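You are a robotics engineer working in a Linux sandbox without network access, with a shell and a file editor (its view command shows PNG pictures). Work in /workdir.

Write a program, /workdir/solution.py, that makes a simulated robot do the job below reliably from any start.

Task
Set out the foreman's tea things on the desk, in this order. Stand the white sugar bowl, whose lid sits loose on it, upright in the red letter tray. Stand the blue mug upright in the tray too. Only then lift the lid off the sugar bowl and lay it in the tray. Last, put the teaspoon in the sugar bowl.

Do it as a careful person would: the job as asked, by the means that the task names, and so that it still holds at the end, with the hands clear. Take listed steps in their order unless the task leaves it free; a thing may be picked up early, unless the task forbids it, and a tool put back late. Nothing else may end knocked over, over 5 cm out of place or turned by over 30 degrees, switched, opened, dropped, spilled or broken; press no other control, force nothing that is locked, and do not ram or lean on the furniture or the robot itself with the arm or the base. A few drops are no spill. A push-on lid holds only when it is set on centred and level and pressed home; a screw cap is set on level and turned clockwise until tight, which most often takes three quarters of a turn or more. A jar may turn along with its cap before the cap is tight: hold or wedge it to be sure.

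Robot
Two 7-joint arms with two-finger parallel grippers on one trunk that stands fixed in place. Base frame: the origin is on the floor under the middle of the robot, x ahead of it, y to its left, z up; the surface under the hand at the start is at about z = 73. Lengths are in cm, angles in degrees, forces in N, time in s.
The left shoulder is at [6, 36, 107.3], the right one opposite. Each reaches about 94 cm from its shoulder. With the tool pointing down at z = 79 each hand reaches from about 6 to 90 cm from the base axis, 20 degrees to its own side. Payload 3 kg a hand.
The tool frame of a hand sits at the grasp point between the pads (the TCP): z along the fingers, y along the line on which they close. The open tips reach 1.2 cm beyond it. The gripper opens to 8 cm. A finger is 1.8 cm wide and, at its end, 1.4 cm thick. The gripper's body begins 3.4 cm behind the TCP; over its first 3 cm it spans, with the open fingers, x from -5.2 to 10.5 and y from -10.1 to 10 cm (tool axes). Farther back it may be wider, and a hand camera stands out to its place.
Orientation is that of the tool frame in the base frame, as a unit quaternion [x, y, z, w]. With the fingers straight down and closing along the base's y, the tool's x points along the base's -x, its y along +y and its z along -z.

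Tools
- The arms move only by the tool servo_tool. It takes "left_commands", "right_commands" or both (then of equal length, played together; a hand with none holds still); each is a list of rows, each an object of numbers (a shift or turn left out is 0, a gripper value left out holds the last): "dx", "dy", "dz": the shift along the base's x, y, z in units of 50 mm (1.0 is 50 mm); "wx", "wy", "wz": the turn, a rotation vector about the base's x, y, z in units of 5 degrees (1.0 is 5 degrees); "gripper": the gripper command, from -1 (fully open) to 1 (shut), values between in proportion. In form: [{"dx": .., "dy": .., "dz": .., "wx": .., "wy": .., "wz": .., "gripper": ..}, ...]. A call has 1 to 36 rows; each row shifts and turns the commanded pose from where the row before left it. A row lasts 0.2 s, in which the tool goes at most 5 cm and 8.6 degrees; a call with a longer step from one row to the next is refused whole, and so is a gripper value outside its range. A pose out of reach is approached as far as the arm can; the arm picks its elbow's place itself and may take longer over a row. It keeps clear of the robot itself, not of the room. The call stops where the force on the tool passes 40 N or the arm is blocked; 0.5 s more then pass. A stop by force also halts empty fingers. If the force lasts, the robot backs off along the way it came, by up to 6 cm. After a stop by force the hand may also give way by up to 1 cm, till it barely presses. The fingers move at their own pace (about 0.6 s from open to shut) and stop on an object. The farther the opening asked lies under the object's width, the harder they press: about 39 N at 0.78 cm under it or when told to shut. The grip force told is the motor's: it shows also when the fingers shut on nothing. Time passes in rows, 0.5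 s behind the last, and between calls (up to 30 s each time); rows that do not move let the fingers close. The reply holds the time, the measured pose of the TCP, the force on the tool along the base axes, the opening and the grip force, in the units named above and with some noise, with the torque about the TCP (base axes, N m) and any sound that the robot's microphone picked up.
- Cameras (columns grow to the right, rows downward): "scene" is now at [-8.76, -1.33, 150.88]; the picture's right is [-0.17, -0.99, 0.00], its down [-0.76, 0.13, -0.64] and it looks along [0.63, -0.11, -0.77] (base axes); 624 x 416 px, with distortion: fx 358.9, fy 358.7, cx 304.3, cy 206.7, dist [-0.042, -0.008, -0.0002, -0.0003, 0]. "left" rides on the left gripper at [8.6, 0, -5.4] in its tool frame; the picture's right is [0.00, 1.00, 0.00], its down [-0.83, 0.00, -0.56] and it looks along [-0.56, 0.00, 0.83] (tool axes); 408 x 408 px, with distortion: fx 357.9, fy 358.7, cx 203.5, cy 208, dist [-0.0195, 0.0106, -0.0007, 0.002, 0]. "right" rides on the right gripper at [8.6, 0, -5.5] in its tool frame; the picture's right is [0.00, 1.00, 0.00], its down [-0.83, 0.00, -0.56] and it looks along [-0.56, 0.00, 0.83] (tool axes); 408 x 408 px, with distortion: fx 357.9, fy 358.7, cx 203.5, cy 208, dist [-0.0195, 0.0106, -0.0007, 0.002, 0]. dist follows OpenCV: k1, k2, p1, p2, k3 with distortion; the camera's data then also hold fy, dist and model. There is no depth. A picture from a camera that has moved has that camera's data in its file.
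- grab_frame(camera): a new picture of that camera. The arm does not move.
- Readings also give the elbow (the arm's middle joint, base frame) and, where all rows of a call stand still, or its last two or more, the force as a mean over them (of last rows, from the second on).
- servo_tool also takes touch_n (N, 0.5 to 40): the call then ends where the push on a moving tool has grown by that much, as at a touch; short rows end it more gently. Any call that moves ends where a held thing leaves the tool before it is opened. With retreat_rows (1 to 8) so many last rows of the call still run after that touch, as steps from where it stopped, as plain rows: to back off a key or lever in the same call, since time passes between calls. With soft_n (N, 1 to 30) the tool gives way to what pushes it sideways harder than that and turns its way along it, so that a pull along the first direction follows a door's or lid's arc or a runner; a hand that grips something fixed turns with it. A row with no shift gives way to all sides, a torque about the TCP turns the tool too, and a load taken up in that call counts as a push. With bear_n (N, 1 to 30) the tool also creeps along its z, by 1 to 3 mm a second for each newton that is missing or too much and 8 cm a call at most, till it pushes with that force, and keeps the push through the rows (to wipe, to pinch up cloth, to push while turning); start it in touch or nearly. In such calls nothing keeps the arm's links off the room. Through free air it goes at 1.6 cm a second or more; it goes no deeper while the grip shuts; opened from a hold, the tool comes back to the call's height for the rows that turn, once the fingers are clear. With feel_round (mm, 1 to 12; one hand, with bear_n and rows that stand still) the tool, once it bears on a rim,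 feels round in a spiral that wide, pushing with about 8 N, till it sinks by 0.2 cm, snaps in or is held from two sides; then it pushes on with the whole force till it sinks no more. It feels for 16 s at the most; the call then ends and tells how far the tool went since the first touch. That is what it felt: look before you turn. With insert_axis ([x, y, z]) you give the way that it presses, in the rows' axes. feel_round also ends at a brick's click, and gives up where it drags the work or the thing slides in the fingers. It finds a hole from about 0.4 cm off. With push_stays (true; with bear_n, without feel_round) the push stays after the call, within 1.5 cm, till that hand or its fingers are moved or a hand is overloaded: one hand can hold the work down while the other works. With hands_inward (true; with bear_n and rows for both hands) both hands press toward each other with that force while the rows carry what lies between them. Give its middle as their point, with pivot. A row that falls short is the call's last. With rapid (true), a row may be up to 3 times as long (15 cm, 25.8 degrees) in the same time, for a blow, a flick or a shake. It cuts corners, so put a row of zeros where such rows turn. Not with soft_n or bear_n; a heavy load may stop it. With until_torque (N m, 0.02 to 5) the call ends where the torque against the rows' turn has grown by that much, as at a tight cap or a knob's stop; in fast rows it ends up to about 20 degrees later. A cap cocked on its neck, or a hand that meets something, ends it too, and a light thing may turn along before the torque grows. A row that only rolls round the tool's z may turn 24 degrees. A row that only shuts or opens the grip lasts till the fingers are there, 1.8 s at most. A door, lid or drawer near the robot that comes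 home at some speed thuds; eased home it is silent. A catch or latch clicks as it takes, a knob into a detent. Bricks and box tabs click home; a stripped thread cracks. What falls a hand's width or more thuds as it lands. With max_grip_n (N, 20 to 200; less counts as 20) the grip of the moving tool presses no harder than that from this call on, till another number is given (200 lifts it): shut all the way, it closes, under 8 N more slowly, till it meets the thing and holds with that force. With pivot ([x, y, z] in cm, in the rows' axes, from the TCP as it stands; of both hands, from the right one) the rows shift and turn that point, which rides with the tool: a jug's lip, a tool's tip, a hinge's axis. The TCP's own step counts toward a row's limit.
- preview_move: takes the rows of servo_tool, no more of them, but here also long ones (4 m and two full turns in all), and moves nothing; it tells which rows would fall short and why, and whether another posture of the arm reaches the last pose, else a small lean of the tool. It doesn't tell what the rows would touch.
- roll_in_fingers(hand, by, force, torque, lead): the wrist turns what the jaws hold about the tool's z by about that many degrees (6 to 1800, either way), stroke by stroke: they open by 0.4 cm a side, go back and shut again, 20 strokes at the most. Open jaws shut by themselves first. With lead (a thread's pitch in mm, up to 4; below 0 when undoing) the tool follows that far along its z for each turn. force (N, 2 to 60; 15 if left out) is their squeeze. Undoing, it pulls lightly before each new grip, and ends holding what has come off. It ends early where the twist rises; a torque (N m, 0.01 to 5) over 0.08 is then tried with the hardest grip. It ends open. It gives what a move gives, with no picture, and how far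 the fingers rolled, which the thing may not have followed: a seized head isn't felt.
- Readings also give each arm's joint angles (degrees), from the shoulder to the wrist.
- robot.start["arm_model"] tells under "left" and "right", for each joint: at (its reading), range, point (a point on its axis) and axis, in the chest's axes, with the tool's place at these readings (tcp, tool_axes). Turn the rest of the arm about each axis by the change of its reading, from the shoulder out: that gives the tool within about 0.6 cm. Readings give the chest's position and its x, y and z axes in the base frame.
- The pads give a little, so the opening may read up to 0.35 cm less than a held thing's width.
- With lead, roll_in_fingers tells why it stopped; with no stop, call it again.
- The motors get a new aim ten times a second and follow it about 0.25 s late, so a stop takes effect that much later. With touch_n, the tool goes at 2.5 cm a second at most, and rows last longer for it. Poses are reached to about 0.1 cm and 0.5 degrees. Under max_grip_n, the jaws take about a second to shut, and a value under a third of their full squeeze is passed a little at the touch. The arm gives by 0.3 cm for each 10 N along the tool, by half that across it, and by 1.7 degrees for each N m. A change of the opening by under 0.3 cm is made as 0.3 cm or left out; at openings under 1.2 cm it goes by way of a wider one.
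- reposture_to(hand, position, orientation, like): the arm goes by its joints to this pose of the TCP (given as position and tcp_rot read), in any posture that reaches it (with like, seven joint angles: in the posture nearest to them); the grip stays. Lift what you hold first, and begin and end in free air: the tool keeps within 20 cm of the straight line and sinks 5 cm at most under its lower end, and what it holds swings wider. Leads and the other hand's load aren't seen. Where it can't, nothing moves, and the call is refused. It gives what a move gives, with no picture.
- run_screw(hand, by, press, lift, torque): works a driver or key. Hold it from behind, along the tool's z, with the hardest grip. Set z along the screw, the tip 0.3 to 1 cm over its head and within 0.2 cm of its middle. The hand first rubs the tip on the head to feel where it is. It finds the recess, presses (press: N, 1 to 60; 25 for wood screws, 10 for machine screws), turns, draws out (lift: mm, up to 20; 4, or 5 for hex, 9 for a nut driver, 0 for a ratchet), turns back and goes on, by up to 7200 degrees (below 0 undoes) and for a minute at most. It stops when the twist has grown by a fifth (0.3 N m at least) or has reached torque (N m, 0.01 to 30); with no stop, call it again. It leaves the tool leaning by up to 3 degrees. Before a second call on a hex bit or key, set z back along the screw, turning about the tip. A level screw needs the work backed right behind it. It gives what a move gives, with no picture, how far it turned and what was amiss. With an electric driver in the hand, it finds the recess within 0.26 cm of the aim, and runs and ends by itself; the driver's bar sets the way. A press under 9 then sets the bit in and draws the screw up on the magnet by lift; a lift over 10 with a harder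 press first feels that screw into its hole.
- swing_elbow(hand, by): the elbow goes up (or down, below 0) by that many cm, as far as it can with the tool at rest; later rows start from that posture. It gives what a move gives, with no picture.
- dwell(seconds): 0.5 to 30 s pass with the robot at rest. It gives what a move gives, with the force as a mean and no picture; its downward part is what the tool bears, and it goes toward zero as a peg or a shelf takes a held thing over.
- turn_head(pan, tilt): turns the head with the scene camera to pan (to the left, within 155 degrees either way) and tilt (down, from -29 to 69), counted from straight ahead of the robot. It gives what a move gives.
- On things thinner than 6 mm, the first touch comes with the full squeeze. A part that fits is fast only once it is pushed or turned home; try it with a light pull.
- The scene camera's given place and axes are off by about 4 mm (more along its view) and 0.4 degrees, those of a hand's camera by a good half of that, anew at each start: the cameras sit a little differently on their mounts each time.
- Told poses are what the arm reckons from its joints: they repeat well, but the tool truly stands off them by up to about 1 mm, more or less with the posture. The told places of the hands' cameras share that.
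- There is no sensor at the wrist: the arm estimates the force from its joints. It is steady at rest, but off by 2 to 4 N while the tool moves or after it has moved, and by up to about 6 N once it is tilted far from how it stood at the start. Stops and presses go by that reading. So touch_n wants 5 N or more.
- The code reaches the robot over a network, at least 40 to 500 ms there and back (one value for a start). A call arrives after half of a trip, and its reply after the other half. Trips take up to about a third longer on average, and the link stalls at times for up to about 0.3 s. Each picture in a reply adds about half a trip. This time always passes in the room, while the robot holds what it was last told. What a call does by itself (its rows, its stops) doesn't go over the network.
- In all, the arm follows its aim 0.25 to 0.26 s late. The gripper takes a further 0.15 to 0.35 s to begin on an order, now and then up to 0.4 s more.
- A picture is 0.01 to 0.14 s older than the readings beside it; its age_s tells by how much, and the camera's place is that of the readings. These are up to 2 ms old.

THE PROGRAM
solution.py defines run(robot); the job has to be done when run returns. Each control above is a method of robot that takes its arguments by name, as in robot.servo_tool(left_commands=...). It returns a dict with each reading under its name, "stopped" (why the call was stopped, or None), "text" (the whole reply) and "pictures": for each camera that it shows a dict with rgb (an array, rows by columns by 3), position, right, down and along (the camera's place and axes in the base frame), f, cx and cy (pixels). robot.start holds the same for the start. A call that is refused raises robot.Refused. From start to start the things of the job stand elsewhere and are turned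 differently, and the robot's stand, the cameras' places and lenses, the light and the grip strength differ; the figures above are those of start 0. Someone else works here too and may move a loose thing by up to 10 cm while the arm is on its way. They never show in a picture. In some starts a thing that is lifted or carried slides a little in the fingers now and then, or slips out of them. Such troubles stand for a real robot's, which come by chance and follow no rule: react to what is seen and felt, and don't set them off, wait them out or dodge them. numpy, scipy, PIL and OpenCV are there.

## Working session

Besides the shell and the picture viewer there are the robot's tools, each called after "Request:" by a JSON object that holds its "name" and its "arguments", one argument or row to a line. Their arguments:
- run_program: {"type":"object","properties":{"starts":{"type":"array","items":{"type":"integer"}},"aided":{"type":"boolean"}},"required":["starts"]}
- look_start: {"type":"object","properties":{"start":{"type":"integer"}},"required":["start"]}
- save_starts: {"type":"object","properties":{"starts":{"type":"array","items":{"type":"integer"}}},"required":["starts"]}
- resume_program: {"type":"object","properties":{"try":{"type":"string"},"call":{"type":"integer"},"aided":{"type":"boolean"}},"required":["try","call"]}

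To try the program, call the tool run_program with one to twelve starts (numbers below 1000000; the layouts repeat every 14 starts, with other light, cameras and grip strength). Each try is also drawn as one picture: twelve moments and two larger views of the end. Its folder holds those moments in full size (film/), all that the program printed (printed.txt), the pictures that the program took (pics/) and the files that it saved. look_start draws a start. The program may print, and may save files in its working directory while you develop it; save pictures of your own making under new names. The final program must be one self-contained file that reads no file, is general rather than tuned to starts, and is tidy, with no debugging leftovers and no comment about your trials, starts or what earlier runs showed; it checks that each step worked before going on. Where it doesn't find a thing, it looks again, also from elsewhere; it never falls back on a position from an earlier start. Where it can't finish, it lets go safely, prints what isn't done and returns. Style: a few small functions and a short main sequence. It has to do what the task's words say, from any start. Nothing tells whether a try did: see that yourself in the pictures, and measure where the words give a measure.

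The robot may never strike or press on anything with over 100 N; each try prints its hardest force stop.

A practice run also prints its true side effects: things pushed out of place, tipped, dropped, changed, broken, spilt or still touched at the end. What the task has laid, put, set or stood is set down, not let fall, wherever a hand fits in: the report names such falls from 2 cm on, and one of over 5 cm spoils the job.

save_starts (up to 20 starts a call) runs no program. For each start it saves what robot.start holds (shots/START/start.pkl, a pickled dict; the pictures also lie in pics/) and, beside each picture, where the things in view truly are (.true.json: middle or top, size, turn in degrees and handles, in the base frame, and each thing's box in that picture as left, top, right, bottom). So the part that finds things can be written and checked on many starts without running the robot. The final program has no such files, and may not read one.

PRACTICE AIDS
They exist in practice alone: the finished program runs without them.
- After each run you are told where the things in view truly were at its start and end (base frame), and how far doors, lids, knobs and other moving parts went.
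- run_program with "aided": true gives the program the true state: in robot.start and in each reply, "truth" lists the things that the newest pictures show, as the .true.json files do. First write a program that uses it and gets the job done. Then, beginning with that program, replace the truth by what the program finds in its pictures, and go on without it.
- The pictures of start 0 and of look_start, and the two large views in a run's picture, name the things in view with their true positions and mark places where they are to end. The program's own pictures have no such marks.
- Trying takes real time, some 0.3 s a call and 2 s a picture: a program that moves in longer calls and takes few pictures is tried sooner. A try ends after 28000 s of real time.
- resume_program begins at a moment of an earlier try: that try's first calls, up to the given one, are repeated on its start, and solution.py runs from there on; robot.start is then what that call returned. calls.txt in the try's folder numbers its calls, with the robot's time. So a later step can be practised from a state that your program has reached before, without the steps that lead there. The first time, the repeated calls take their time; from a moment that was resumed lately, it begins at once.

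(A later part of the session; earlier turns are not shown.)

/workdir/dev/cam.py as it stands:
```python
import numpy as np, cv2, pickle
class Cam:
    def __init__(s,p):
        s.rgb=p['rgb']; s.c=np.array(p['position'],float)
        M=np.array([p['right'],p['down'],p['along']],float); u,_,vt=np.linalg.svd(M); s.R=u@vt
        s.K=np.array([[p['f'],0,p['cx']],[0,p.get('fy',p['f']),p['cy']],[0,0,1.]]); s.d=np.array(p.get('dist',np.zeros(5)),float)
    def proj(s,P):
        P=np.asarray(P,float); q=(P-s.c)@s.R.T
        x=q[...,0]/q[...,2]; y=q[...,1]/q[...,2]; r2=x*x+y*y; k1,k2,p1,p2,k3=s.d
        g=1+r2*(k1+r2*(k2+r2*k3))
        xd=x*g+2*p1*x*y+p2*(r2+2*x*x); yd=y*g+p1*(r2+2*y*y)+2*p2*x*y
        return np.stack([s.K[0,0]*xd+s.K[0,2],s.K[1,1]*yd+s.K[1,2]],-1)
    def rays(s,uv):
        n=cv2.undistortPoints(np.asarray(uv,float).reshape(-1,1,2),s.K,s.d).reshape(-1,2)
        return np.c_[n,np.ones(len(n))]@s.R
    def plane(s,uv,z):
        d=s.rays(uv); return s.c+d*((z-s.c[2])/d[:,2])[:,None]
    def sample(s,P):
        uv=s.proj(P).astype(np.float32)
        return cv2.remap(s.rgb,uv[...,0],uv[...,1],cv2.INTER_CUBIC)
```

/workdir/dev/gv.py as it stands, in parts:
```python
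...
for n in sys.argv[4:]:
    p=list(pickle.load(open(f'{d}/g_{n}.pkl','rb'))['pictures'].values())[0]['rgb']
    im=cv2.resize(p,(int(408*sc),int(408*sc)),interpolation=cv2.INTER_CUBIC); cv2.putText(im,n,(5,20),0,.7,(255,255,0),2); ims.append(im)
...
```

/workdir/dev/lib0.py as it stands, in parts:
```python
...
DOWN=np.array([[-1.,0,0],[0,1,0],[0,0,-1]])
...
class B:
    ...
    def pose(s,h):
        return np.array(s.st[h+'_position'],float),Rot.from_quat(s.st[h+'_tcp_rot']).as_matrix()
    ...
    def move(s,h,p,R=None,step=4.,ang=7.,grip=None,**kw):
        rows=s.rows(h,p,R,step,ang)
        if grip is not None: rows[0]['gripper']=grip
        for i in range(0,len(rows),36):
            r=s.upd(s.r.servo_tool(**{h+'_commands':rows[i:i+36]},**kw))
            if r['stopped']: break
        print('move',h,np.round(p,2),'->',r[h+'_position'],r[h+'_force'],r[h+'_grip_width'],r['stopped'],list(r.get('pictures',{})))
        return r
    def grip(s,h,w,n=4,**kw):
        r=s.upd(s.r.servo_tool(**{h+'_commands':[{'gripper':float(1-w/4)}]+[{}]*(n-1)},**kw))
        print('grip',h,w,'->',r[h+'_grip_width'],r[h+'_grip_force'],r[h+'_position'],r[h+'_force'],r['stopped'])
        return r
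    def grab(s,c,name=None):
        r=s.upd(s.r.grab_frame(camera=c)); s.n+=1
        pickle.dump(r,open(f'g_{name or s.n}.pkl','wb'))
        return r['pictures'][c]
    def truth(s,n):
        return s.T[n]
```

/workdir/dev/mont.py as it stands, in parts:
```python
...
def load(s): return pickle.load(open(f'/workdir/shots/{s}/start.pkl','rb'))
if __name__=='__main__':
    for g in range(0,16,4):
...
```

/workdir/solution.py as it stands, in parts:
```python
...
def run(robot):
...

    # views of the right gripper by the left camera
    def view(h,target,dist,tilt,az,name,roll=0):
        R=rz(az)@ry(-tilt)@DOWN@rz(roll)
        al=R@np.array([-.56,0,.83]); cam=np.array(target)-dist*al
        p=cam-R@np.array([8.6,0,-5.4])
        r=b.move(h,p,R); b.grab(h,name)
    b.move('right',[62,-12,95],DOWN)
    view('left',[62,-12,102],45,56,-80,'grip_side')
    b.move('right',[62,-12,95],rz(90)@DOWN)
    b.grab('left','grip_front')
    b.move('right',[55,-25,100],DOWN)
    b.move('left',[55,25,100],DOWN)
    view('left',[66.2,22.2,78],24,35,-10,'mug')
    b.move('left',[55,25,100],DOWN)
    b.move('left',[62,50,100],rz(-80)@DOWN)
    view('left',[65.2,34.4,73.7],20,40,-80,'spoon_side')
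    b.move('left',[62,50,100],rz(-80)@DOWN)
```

View /workdir/dev/v.png

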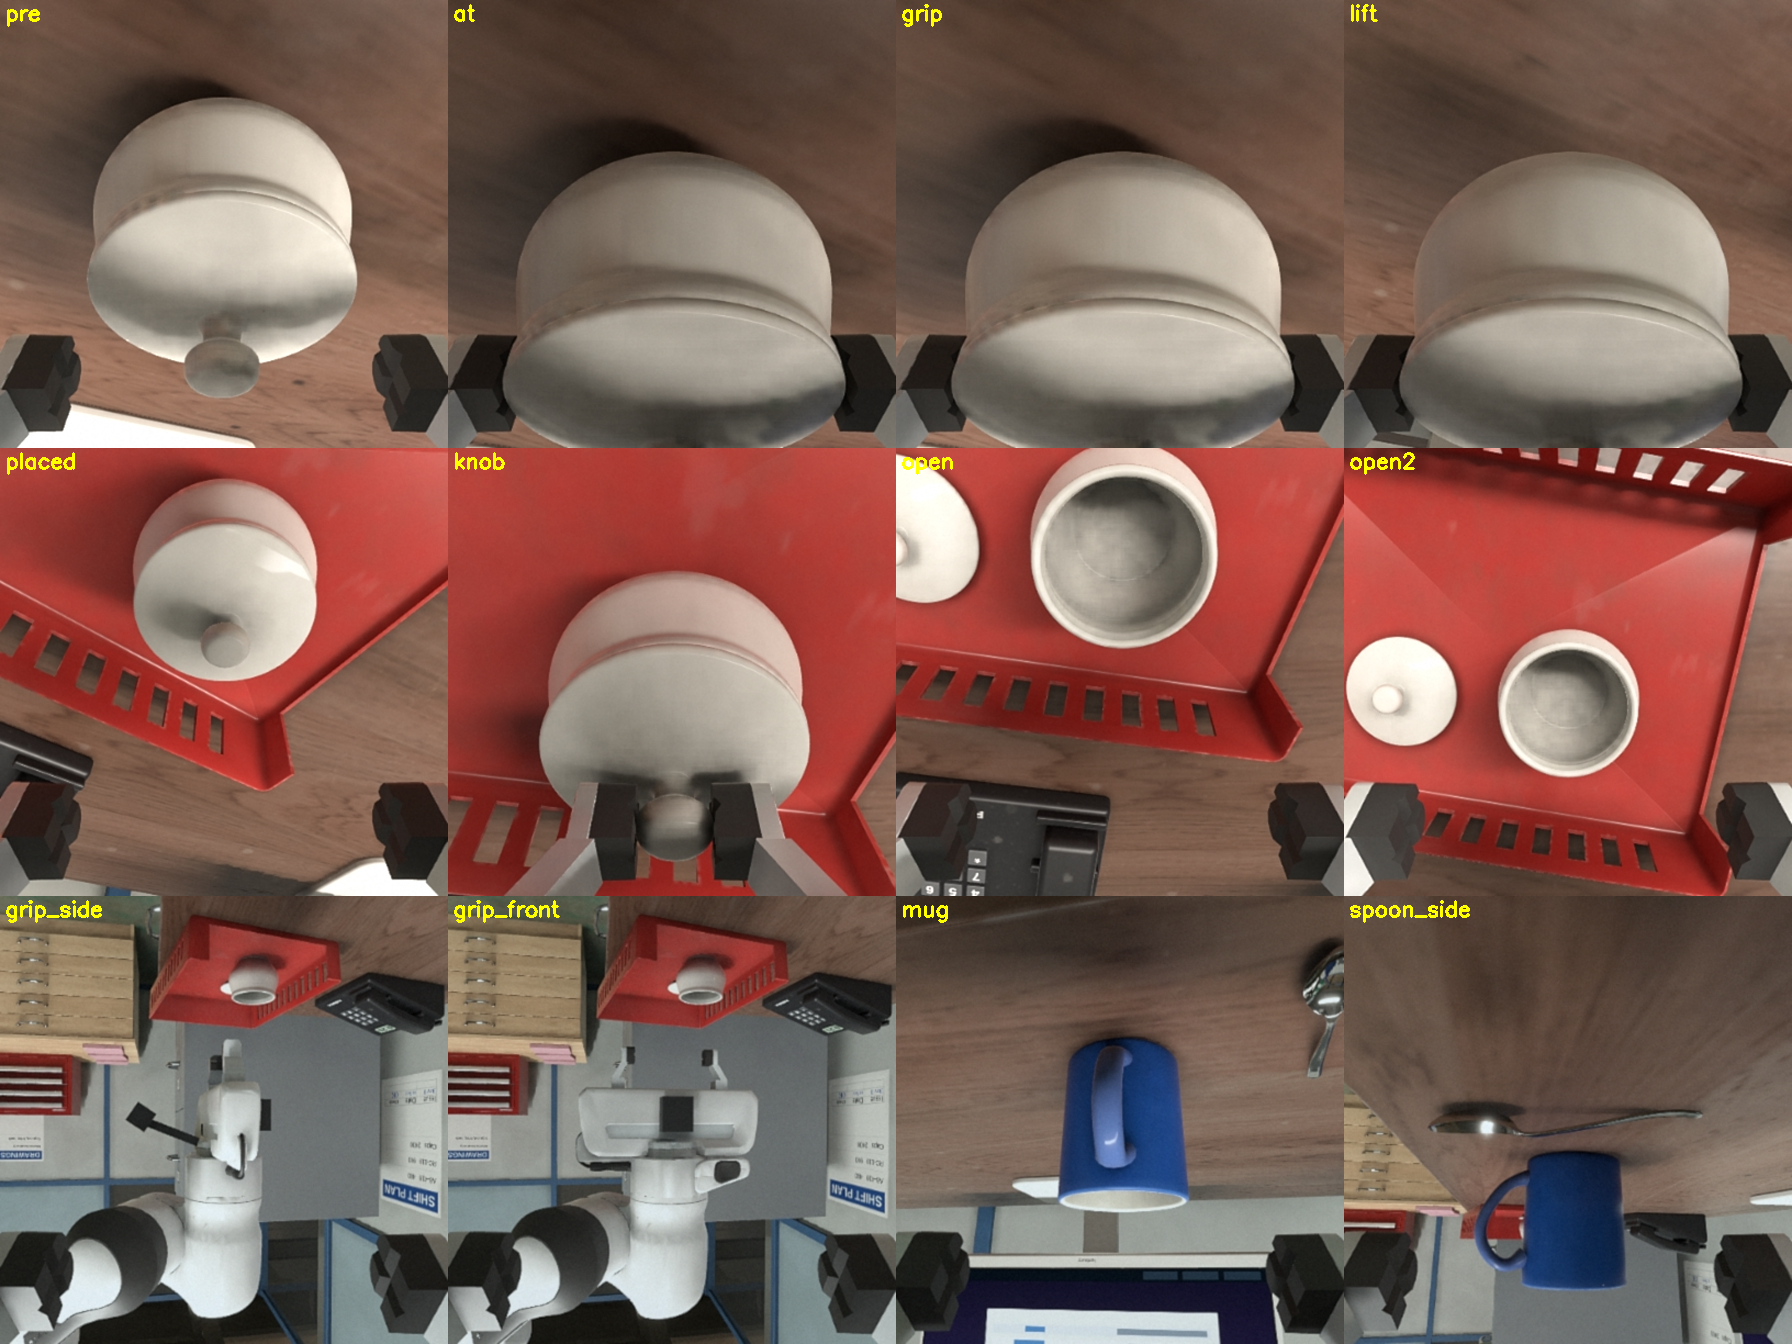

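```bash
cd /workdir; cat > dev/prof2.py <<'E'
import sys; sys.path.insert(0,'dev')
from cam import *
def grid(c,o,u,v,ur,vr,S,st=1):
    a=np.arange(ur[0],ur[1],1/S); b=np.arange(vr[1],vr[0],-1/S); aa,bb=np.meshgrid(a,b)
    im=c.sample(np.array(o)+aa[...,None]*np.array(u)+bb[...,None]*np.array(v)).copy(); ov=im.copy()
    for k in range(int(ur[0]),int(ur[1])+1,st): x=int((k-ur[0])*S); cv2.line(ov,(x,0),(x,im.shape[0]),(0,255,0),1); cv2.putText(ov,str(k),(x+2,12),0,.4,(255,255,0))
    for k in range(int(vr[0]),int(vr[1])+1,st): y=int((vr[1]-k)*S); cv2.line(ov,(0,y),(im.shape[1],y),(0,255,0),1); cv2.putText(ov,str(k),(2,y-2),0,.4,(255,255,0))
    return cv2.addWeighted(im,.5,ov,.5,0)
L=lambda n:Cam(list(pickle.load(open(f'runs/004_start0/g_{n}.pkl','rb'))['pictures'].values())[0])
if __name__=='__main__':
    a=grid(L('grip_side'),[62.12,-12.1,95],[-1,0,0],[0,0,1],(-10,24),(-4,32),22,2)
    b=grid(L('grip_front'),[61.9,-11.8,95],[-1,0,0],[0,0,1],(-14,20),(-4,32),22,2)
    ya=np.radians(-170); 
    c=grid(L('spoon_side'),[65.2,34.4,73],[np.cos(ya),np.sin(ya),0],[0,0,1],(-8.5,8.5),(-1,3),88)
    top=np.hstack([a,b]); 
    cv2.imwrite('dev/v.png',np.vstack([top,cv2.resize(c,(top.shape[1],c.shape[0]))])[...,::-1])
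    print(L('spoon_side').c)
E
python3 dev/prof2.py
```

```text
[61.85 53.34 79.31]
```

View /workdir/dev/v.png

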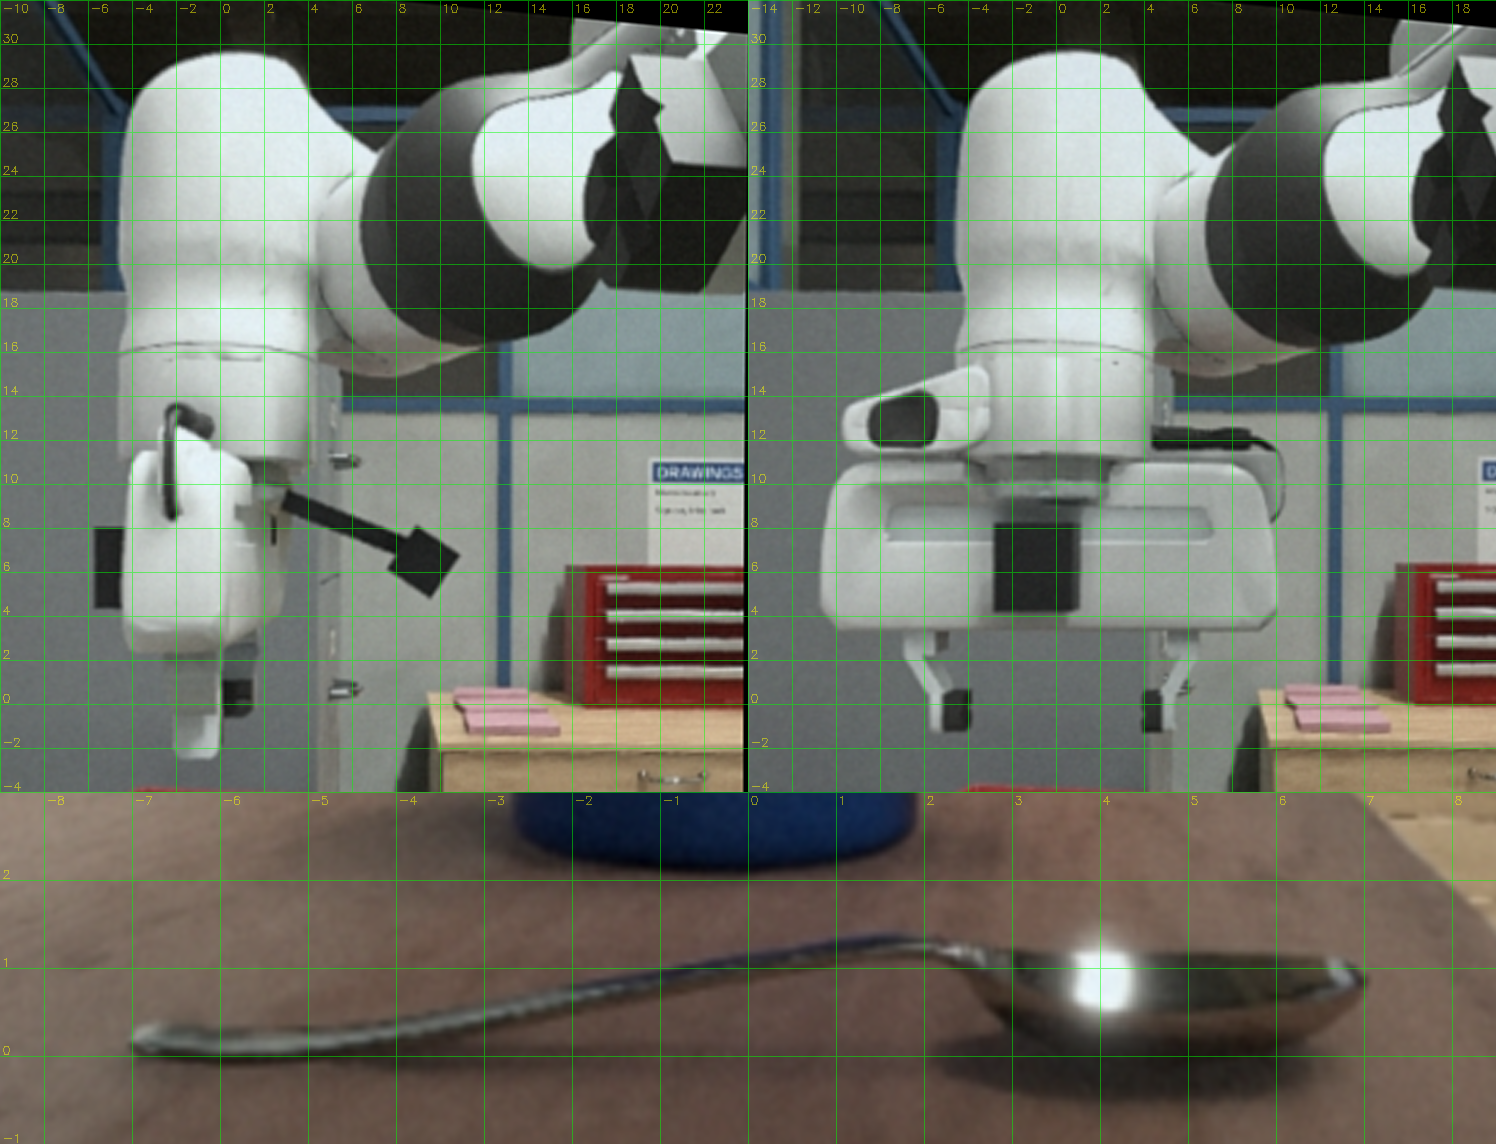

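```bash
cd /workdir; cat dev/lib0.py | sed "s/        print('move'/        if r['stopped']: print('move'/" > solution.py; cat >> solution.py <<'E'
def run(robot):
    b=B(robot)
    def show(n,h='left'):
        t=b.truth(n); p,_=b.pose(h); print('  t',b.st['clock'],'z',round(p[2],1),'rel',np.round(np.array(t['centre'])-p,1),t['yaw'],t['tilt'],b.st[h+'_grip_width'],b.st[h+'_grip_force'],b.st[h+'_force'][2], b.st.get('sound',''))
    b.grab('scene')
    b.move('right',[45,-40,100],DOWN)
    c=np.array(b.truth('sugar bowl')['centre'])
    R=DOWN
    p=np.array([c[0],c[1],79.3])
    b.move('left',p+[0,0,12],R); b.grab('left')
    c=np.array(b.truth('sugar bowl')['centre']); print(c)
    p=np.array([c[0],c[1],79.3])
    b.move('left',p+[0,0,3],R)
    b.move('left',p+[0,0,2.5],R)
    b.move('left',p+[0,0,-.8],R,step=.3,touch_n=5); show('sugar bowl')
    b.grip('left',0,8); show('sugar bowl')
    p,_=b.pose('left')
    def carry(n,p,ds):
        for d in ds:
            r=b.move('left',p+d,R,step=2); show(n)
            if r['stopped']: print(r['text']); break
    carry('sugar bowl',p,[[0,0,1],[0,0,3],[0,0,5],[0,0,8],[0,-5,8],[0,-10,8],[0,-5,8],[0,0,8],[0,-10,8],[0,0,8],[0,0,1.5]])
    b.move('left',p+[0,0,-.5],R,step=.4,touch_n=5); b.grip('left',8,6)
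    b.move('left',p+[0,0,4],R,step=1)
    b.move('left',p+[0,0,14],R)
    t=b.truth('mug'); 
    a=np.radians(t['yaw']); c=np.array(t['centre'])-1.9*np.array([np.cos(a),np.sin(a),0])
    if np.hypot(c[0]-6,c[1]-36)>74: return
    b.move('left',[c[0],c[1],95],R,grip=0); b.grab('left')
    t=b.truth('mug'); print(t)
    a=np.radians(t['yaw']); c=np.array(t['centre'])-1.9*np.array([np.cos(a),np.sin(a),0])
    s=-1 if np.sin(a)>0 else 1
    p=np.array([c[0],c[1]+s*3.7,81.]); b.move('left',p+[0,0,5],R); b.move('left',p,R,step=1,touch_n=6)
    b.grip('left',0,8); show('mug')
    carry('mug',p,[[0,0,1],[0,0,3],[0,0,5],[0,0,8],[0,-5,11],[0,-10,11],[0,-5,11],[0,0,11],[0,-10,11],[0,0,11],[0,0,1.5]])
    b.move('left',p+[0,0,-.5],R,step=.4,touch_n=5); b.grip('left',4,6)
    b.move('left',p+[0,0,14],R)
E
```

```text
(no output)
```

Request:
{"name": "run_program", "arguments": {
  "starts": [0,1,3,6,7,8,12,14,15,17,20,21],
  "aided": true
}}

```text
start 0: the program ran to its end; ended at 59 s after 42 calls; force stops 0; side effects: none; picture: runs/005_start0/film.png
truly, at the start (base frame, cm): sugar bowl middle [73.0, 3.0, 76.2], turned 180.0 degrees; card tray top [68.6, -41.1, 73.4], turned 170.0 degrees; mug middle [66.2, 22.2, 77.7], turned 176.0 degrees; sugar bowl lid middle [73.0, 3.0, 80.6], turned 180.0 degrees; teaspoon middle [65.2, 34.4, 73.7], turned -170.0 degrees; letter tray middle [68.6, -41.1, 76.2], turned 170.0 degrees
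truly, at the end (base frame, cm): sugar bowl middle [73.0, 3.0, 76.2], turned 180.0 degrees; card tray top [68.6, -41.1, 73.4], turned 170.0 degrees; mug middle [66.4, 21.9, 77.7], turned 177.0 degrees; sugar bowl lid middle [73.0, 3.0, 80.6], turned 180.0 degrees; teaspoon middle [65.2, 34.4, 73.7], turned -170.0 degrees; letter tray middle [68.6, -41.1, 76.2], turned 170.0 degrees; monitor middle [108.0, 10.0, 94.3], turned -90.0 degrees
ed pose now lies on the row's line, as far along as the tool got []
  t 8.6 z 79.4 rel [-0.   0.  -3.2] 180.0 0 8.01 0.1 1.8 
grip left 0 -> 7.92 35.8 [73.02, 2.95, 79.35] [3.1, -1.4, 1.9] None
  t 11.2 z 79.4 rel [-0.  0. -3.] 180.0 0 7.92 35.8 1.9 
  t 12.1 z 80.3 rel [ 0.   0.  -3.1] 180.0 0 7.92 36.1 -5.0 
  t 13.0 z 82.4 rel [-0.   0.1 -3.1] 180.0 0 7.92 36.1 -5.6 
  t 13.9 z 84.4 rel [-0.   0.  -3.2] 180.0 0 7.92 36.2 -3.0 
  t 15.1 z 87.3 rel [-0.   0.  -3.1] 180.0 0 7.92 36.5 -3.9 
  t 16.2 z 87.4 rel [ 0.   0.  -3.2] 180.0 0 7.92 36.0 -3.3 
  t 17.6 z 87.3 rel [ 0.   0.  -3.1] 180.0 0 7.92 36.6 -2.3 
  t 18.7 z 87.4 rel [ 0.   0.  -3.1] 180.0 0 7.92 36.5 -3.3 
  t 19.9 z 87.4 rel [-0.   0.  -3.1] 180.0 0 7.92 36.0 -2.7 
  t 21.6 z 87.3 rel [ 0.   0.  -3.1] 180.0 0 7.92 36.2 -4.5 
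  t 23.2 z 87.4 rel [-0.   0.1 -3.1] -180.0 0 7.92 35.6 -2.4 
  t 24.6 z 80.8 rel [ 0.   0.  -3.1] -180.0 0 7.92 35.5 -0.9 
move left [73.02  2.95 78.85] -> [73.08, 2.98, 79.37] [-0.7, -1.0, -1.0] 7.92 stopped in row 6 (left hand): the force on the tool changed by as much as was asked; the commanded pose now lies on the row's line, as far along as the tool got []
grip left 8 -> 8.01 0.2 [73.09, 2.97, 79.38] [-0.1, -1.1, 1.6] None
{'name': 'mug', 'centre': [66.2, 22.2, 77.7], 'size': [11.6, 7.8, 9.5], 'yaw': 176.0, 'tilt': 0, 'foot_top_z': [73.0, 82.5], 'handles': [[60.9, 22.6, 78.5]]}
grip left 0 -> 0.53 39.4 [68.1, 18.39, 81.11] [0.7, -2.0, 3.4] None
  t 40.4 z 81.1 rel [-1.8  3.8 -3.3] 175.0 1 0.53 39.4 3.4 
  t 41.2 z 81.8 rel [-1.8  3.8 -3.4] 174.0 2 0.53 39.4 -6.0 
  t 42.1 z 84.1 rel [-1.8  3.8 -3.4] 175.0 2 0.53 38.9 -4.4 
  t 42.9 z 85.9 rel [-1.7  3.8 -3.4] 174.0 2 0.53 39.2 -3.8 
  t 43.9 z 89.0 rel [-1.7  3.7 -3.4] 175.0 1 0.53 38.5 -3.5 
  t 45.0 z 92.0 rel [-1.7  3.8 -3.4] 174.0 2 0.53 38.7 -3.7 
  t 46.2 z 92.0 rel [-1.8  3.8 -3.4] 175.0 2 0.53 38.4 -4.4 
  t 47.5 z 92.0 rel [-1.8  3.7 -3.3] 174.0 2 0.53 39.1 -2.3 
  t 48.6 z 92.0 rel [-1.8  3.8 -3.3] 174.0 1 0.53 39.0 -3.1 
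  t 50.2 z 92.0 rel [-1.8  3.8 -3.4] 174.0 2 0.53 38.8 -3.7 
  t 51.8 z 92.0 rel [-1.8  3.8 -3.4] 174.0 2 0.53 39.5 -3.6 
  t 53.3 z 82.6 rel [-1.7  3.7 -3.5] 177.0 1 0.46 39.4 -2.4 
move left [68.1  18.37 80.5 ] -> [68.13, 18.45, 81.27] [1.2, -1.6, -1.1] 0.46 stopped in row 6 (left hand): the force on the tool changed by as much as was asked; the commanded pose now lies on the row's line, as far along as the tool got []
grip left 4 -> 3.96 0.1 [68.12, 18.4, 81.27] [0.9, -1.6, 0.5] None

start 1: the program ran to its end; ended at 64 s after 42 calls; force stops 0; side effects: none; picture: runs/005_start1/film.png
truly, at the start (base frame, cm): sugar bowl middle [73.0, 13.0, 76.2], turned 180.0 degrees; card tray top [73.1, -27.0, 73.4], turned 10.0 degrees; mug middle [76.1, 48.8, 77.7], turned -43.0 degrees; sugar bowl lid middle [73.0, 13.0, 80.6], turned 180.0 degrees; teaspoon middle [78.3, 30.0, 73.7], turned 140.0 degrees; letter tray middle [73.1, -27.0, 76.2], turned 10.0 degrees; handset middle [103.4, -31.7, 79.6], turned -100.0 degrees
truly, at the end (base frame, cm): sugar bowl middle [73.0, 13.0, 76.2], turned 180.0 degrees; card tray top [73.1, -27.0, 73.4], turned 10.0 degrees; mug middle [76.0, 49.1, 77.7], turned -44.0 degrees; sugar bowl lid middle [73.0, 13.1, 80.6], turned 180.0 degrees; teaspoon middle [78.3, 30.0, 73.7], turned 140.0 degrees; ring binder middle [105.0, 68.0, 88.9], turned -90.0 degrees; letter tray middle [73.1, -27.0, 76.2], turned 10.0 degrees
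d pose now lies on the row's line, as far along as the tool got []
  t 10.0 z 79.3 rel [ 0.   0.1 -3.1] 180.0 0 7.99 0.0 1.0 
grip left 0 -> 7.92 35.1 [72.99, 12.96, 79.25] [-0.3, -0.1, 0.9] None
  t 12.5 z 79.2 rel [ 0.  0. -3.] 180.0 0 7.92 35.1 0.9 
  t 13.4 z 80.2 rel [ 0.1  0.1 -3. ] 180.0 0 7.92 35.3 -2.7 
  t 14.5 z 82.4 rel [ 0.   0.1 -3. ] 179.0 1 7.92 35.2 -2.7 
  t 15.3 z 84.2 rel [ 0.   0.1 -3. ] 180.0 0 7.92 35.3 -3.4 
  t 16.4 z 87.2 rel [ 0.   0.1 -3. ] 180.0 0 7.92 35.2 -3.2 
  t 17.7 z 87.3 rel [ 0. -0. -3.] 180.0 1 7.92 35.4 -1.8 
  t 19.0 z 87.2 rel [ 0.   0.1 -3. ] -180.0 0 7.92 35.3 -1.9 
  t 20.3 z 87.4 rel [ 0.   0.1 -3. ] 180.0 0 7.92 35.6 -2.9 
  t 21.6 z 87.2 rel [ 0.1  0.  -3. ] 180.0 0 7.92 34.9 -2.3 
  t 23.5 z 87.2 rel [ 0.1  0.  -3. ] -180.0 0 7.92 34.9 -2.4 
  t 25.3 z 87.3 rel [-0.   0.1 -3. ] 180.0 1 7.92 35.0 -2.4 
  t 26.8 z 80.8 rel [ 0.1  0.1 -3. ] 180.0 1 7.92 35.1 -2.3 
move left [72.99 12.96 78.75] -> [72.96, 13.0, 79.25] [0.0, -0.3, -1.7] 7.92 stopped in row 6 (left hand): the force on the tool changed by as much as was asked; the commanded pose now lies on the row's line, as far along as the tool got []
grip left 8 -> 7.99 0.1 [72.96, 13.01, 79.25] [0.0, -0.2, 1.3] None
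{'name': 'mug', 'centre': [76.1, 48.8, 77.7], 'size': [11.6, 7.8, 9.5], 'yaw': -43.0, 'tilt': 0, 'foot_top_z': [73.0, 82.5], 'handles': [[80.1, 45.1, 78.5]]}
grip left 0 -> 0.56 38.3 [74.73, 53.8, 81.13] [-0.3, -1.3, 1.8] None
  t 43.7 z 81.1 rel [ 1.4 -4.9 -3.3] -44.0 1 0.56 38.3 1.8 
  t 44.5 z 81.8 rel [ 1.3 -4.7 -3.5] -44.0 2 0.55 37.9 -3.0 
  t 45.7 z 84.0 rel [ 1.3 -4.8 -3.5] -44.0 2 0.55 38.0 -3.6 
  t 46.5 z 86.0 rel [ 1.3 -4.8 -3.5] -44.0 2 0.55 38.3 -3.9 
  t 47.6 z 89.0 rel [ 1.3 -4.8 -3.4] -44.0 2 0.55 37.7 -3.6 
  t 48.9 z 92.0 rel [ 1.3 -4.8 -3.5] -44.0 2 0.55 38.1 -2.9 
  t 50.1 z 92.0 rel [ 1.2 -4.7 -3.5] -44.0 2 0.55 37.9 -3.2 
  t 51.4 z 92.1 rel [ 1.3 -4.8 -3.5] -44.0 2 0.55 37.7 -3.1 
  t 52.7 z 91.9 rel [ 1.3 -4.8 -3.5] -44.0 2 0.55 38.0 -2.3 
  t 54.5 z 92.1 rel [ 1.3 -4.8 -3.5] -44.0 2 0.55 38.1 -3.2 
  t 56.4 z 92.0 rel [ 1.3 -4.8 -3.5] -44.0 2 0.55 38.3 -3.7 
  t 58.1 z 82.5 rel [ 1.3 -4.7 -3.5] -44.0 2 0.55 37.9 -2.5 
move left [74.71 53.8  80.5 ] -> [74.7, 53.78, 81.22] [-0.6, -0.9, -1.7] 0.55 stopped in row 5 (left hand): the force on the tool changed by as much as was asked; the commanded pose now lies on the row's line, as far along as the tool got []
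grip left 4 -> 3.95 0.0 [74.7, 53.79, 81.22] [-0.7, -1.2, 0.6] None

start 3: the program ran to its end; ended at 70 s after 42 calls; force stops 0; side effects: none; picture: runs/005_start3/film.png
truly, at the start (base frame, cm): sugar bowl middle [73.0, 3.0, 76.2], turned 180.0 degrees; card tray top [71.2, -28.7, 73.4], turned 11.0 degrees; mug middle [61.0, 37.8, 77.7], turned 51.0 degrees; sugar bowl lid middle [73.0, 3.0, 80.6], turned -180.0 degrees; teaspoon middle [62.1, 19.0, 73.7], turned 108.0 degrees; letter tray middle [71.2, -28.7, 76.2], turned 11.0 degrees
truly, at the end (base frame, cm): sugar bowl middle [73.0, 3.0, 76.2], turned 180.0 degrees; card tray top [71.2, -28.7, 73.4], turned 11.0 degrees; mug middle [60.8, 37.6, 77.7], turned 54.0 degrees; sugar bowl lid middle [73.0, 3.0, 80.6], turned 180.0 degrees; teaspoon middle [62.1, 19.0, 73.7], turned 108.0 degrees; letter tray middle [71.2, -28.7, 76.2], turned 11.0 degrees
truly, parts that move: monitor power button slides from 0 (shut) to 2 (open) mm: -0 at the start, -0 to -0 on the way, -0 at the end
 commanded pose now lies on the row's line, as far along as the tool got []
  t 10.6 z 79.3 rel [-0.1  0.  -3.1] 180.0 0 7.99 0.0 3.3 
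grip left 0 -> 7.92 29.7 [73.06, 2.95, 79.32] [0.8, -0.6, 3.9] None
  t 13.2 z 79.3 rel [-0.1  0.  -3. ] 180.0 0 7.92 29.7 3.9 
  t 14.4 z 80.3 rel [-0.1  0.  -3. ] 180.0 0 7.92 30.2 -1.1 
  t 15.3 z 82.2 rel [-0.1  0.1 -3.1] 180.0 0 7.92 30.3 -1.8 
  t 16.5 z 84.5 rel [-0.   0.  -3.1] 180.0 0 7.92 29.6 -2.7 
  t 17.8 z 87.2 rel [-0.1  0.1 -3.1] 180.0 0 7.92 30.0 -1.4 
  t 19.1 z 87.3 rel [-0.1 -0.  -3.1] -180.0 0 7.92 29.7 -1.9 
  t 20.6 z 87.4 rel [-0.   0.  -3.1] 180.0 0 7.92 29.5 -1.0 
  t 22.1 z 87.3 rel [-0.1  0.  -3.1] -180.0 0 7.92 30.2 -1.6 
  t 23.5 z 87.3 rel [-0.1  0.1 -3.1] -180.0 0 7.92 29.3 -2.2 
  t 25.3 z 87.4 rel [-0.   0.  -3.1] -180.0 0 7.92 30.6 -1.3 
  t 27.1 z 87.3 rel [-0.1  0.  -3.1] -180.0 0 7.92 29.4 -1.2 
  t 28.7 z 80.9 rel [-0.   0.1 -3.1] -180.0 0 7.92 29.6 -0.2 
move left [73.06  2.95 78.82] -> [73.09, 2.96, 79.33] [0.8, -0.7, -0.3] 7.92 stopped in row 6 (left hand): the force on the tool changed by as much as was asked; the commanded pose now lies on the row's line, as far along as the tool got []
grip left 8 -> 7.99 0.0 [73.0, 2.95, 79.36] [0.8, -0.9, 2.2] None
{'name': 'mug', 'centre': [61.0, 37.8, 77.7], 'size': [11.6, 7.8, 9.5], 'yaw': 51.0, 'tilt': 0, 'foot_top_z': [73.0, 82.5], 'handles': [[64.4, 41.9, 78.5]]}
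grip left 0 -> 0.48 31.6 [59.71, 32.75, 81.11] [3.9, -2.2, 3.2] None
  t 47.7 z 81.1 rel [ 1.2  5.  -3.3] 53.0 1 0.48 31.6 3.2 
  t 48.7 z 81.8 rel [ 0.9  5.  -3.4] 55.0 2 0.48 31.7 -2.9 
  t 50.0 z 84.2 rel [ 1.   5.1 -3.4] 55.0 1 0.48 32.3 -2.7 
  t 51.0 z 85.9 rel [ 1.   5.1 -3.4] 55.0 1 0.48 31.7 -1.9 
  t 52.2 z 89.1 rel [ 1.   5.1 -3.4] 55.0 1 0.48 32.3 -2.8 
  t 53.6 z 92.0 rel [ 1.   5.1 -3.3] 55.0 1 0.48 31.8 -3.1 
  t 55.0 z 91.9 rel [ 1.   5.2 -3.3] 55.0 1 0.48 32.2 -3.0 
  t 56.6 z 91.9 rel [ 1.   5.1 -3.3] 55.0 1 0.48 31.5 -2.4 
  t 58.1 z 92.0 rel [ 1.   5.1 -3.4] 55.0 2 0.48 32.2 -1.8 
  t 59.9 z 92.0 rel [ 1.   5.1 -3.4] 55.0 2 0.48 32.1 -3.1 
  t 61.9 z 92.0 rel [ 1.   5.1 -3.4] 55.0 1 0.48 32.2 -0.7 
  t 63.8 z 82.5 rel [ 1.   5.1 -3.4] 54.0 1 0.48 32.8 -1.2 
move left [59.8  32.62 80.5 ] -> [59.82, 32.61, 81.16] [1.4, 0.3, -1.8] 0.48 stopped in row 5 (left hand): the force on the tool changed by as much as was asked; the commanded pose now lies on the row's line, as far along as the tool got []
grip left 4 -> 3.96 0.1 [59.83, 32.64, 81.17] [1.5, 0.3, 1.2] None

start 6: the program ran to its end; ended at 65 s after 42 calls; force stops 0; side effects: none; picture: runs/005_start6/film.png
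truly, at the start (base frame, cm): sugar bowl middle [73.0, 8.0, 76.2], turned 180.0 degrees; card tray top [69.2, -20.1, 73.4], turned 85.0 degrees; mug middle [67.3, 37.7, 77.7], turned -2.0 degrees; sugar bowl lid middle [73.0, 8.0, 80.6], turned -180.0 degrees; teaspoon middle [81.6, 32.2, 73.7], turned -5.0 degrees; letter tray middle [69.2, -20.1, 76.2], turned 85.0 degrees
truly, at the end (base frame, cm): sugar bowl middle [73.0, 8.0, 76.2], turned 180.0 degrees; card tray top [69.2, -20.1, 73.4], turned 85.0 degrees; mug middle [67.1, 37.8, 77.7], turned -6.0 degrees; sugar bowl lid middle [73.0, 8.0, 80.6], turned 180.0 degrees; teaspoon middle [81.6, 32.2, 73.7], turned -5.0 degrees; letter tray middle [69.2, -20.1, 76.2], turned 85.0 degrees
truly, parts that move: monitor power button slides from 0 (shut) to 2 (open) mm: -0 at the start, -0 to -0 on the way, -0 at the end
commanded pose now lies on the row's line, as far along as the tool got []
  t 9.6 z 79.3 rel [ 0.1  0.  -3.1] 180.0 0 8.01 0.0 -0.5 
grip left 0 -> 7.94 20.9 [72.94, 8.01, 79.35] [-0.5, -0.3, -0.7] None
  t 12.3 z 79.4 rel [ 0.1 -0.  -3. ] 180.0 0 7.94 20.9 -0.7 
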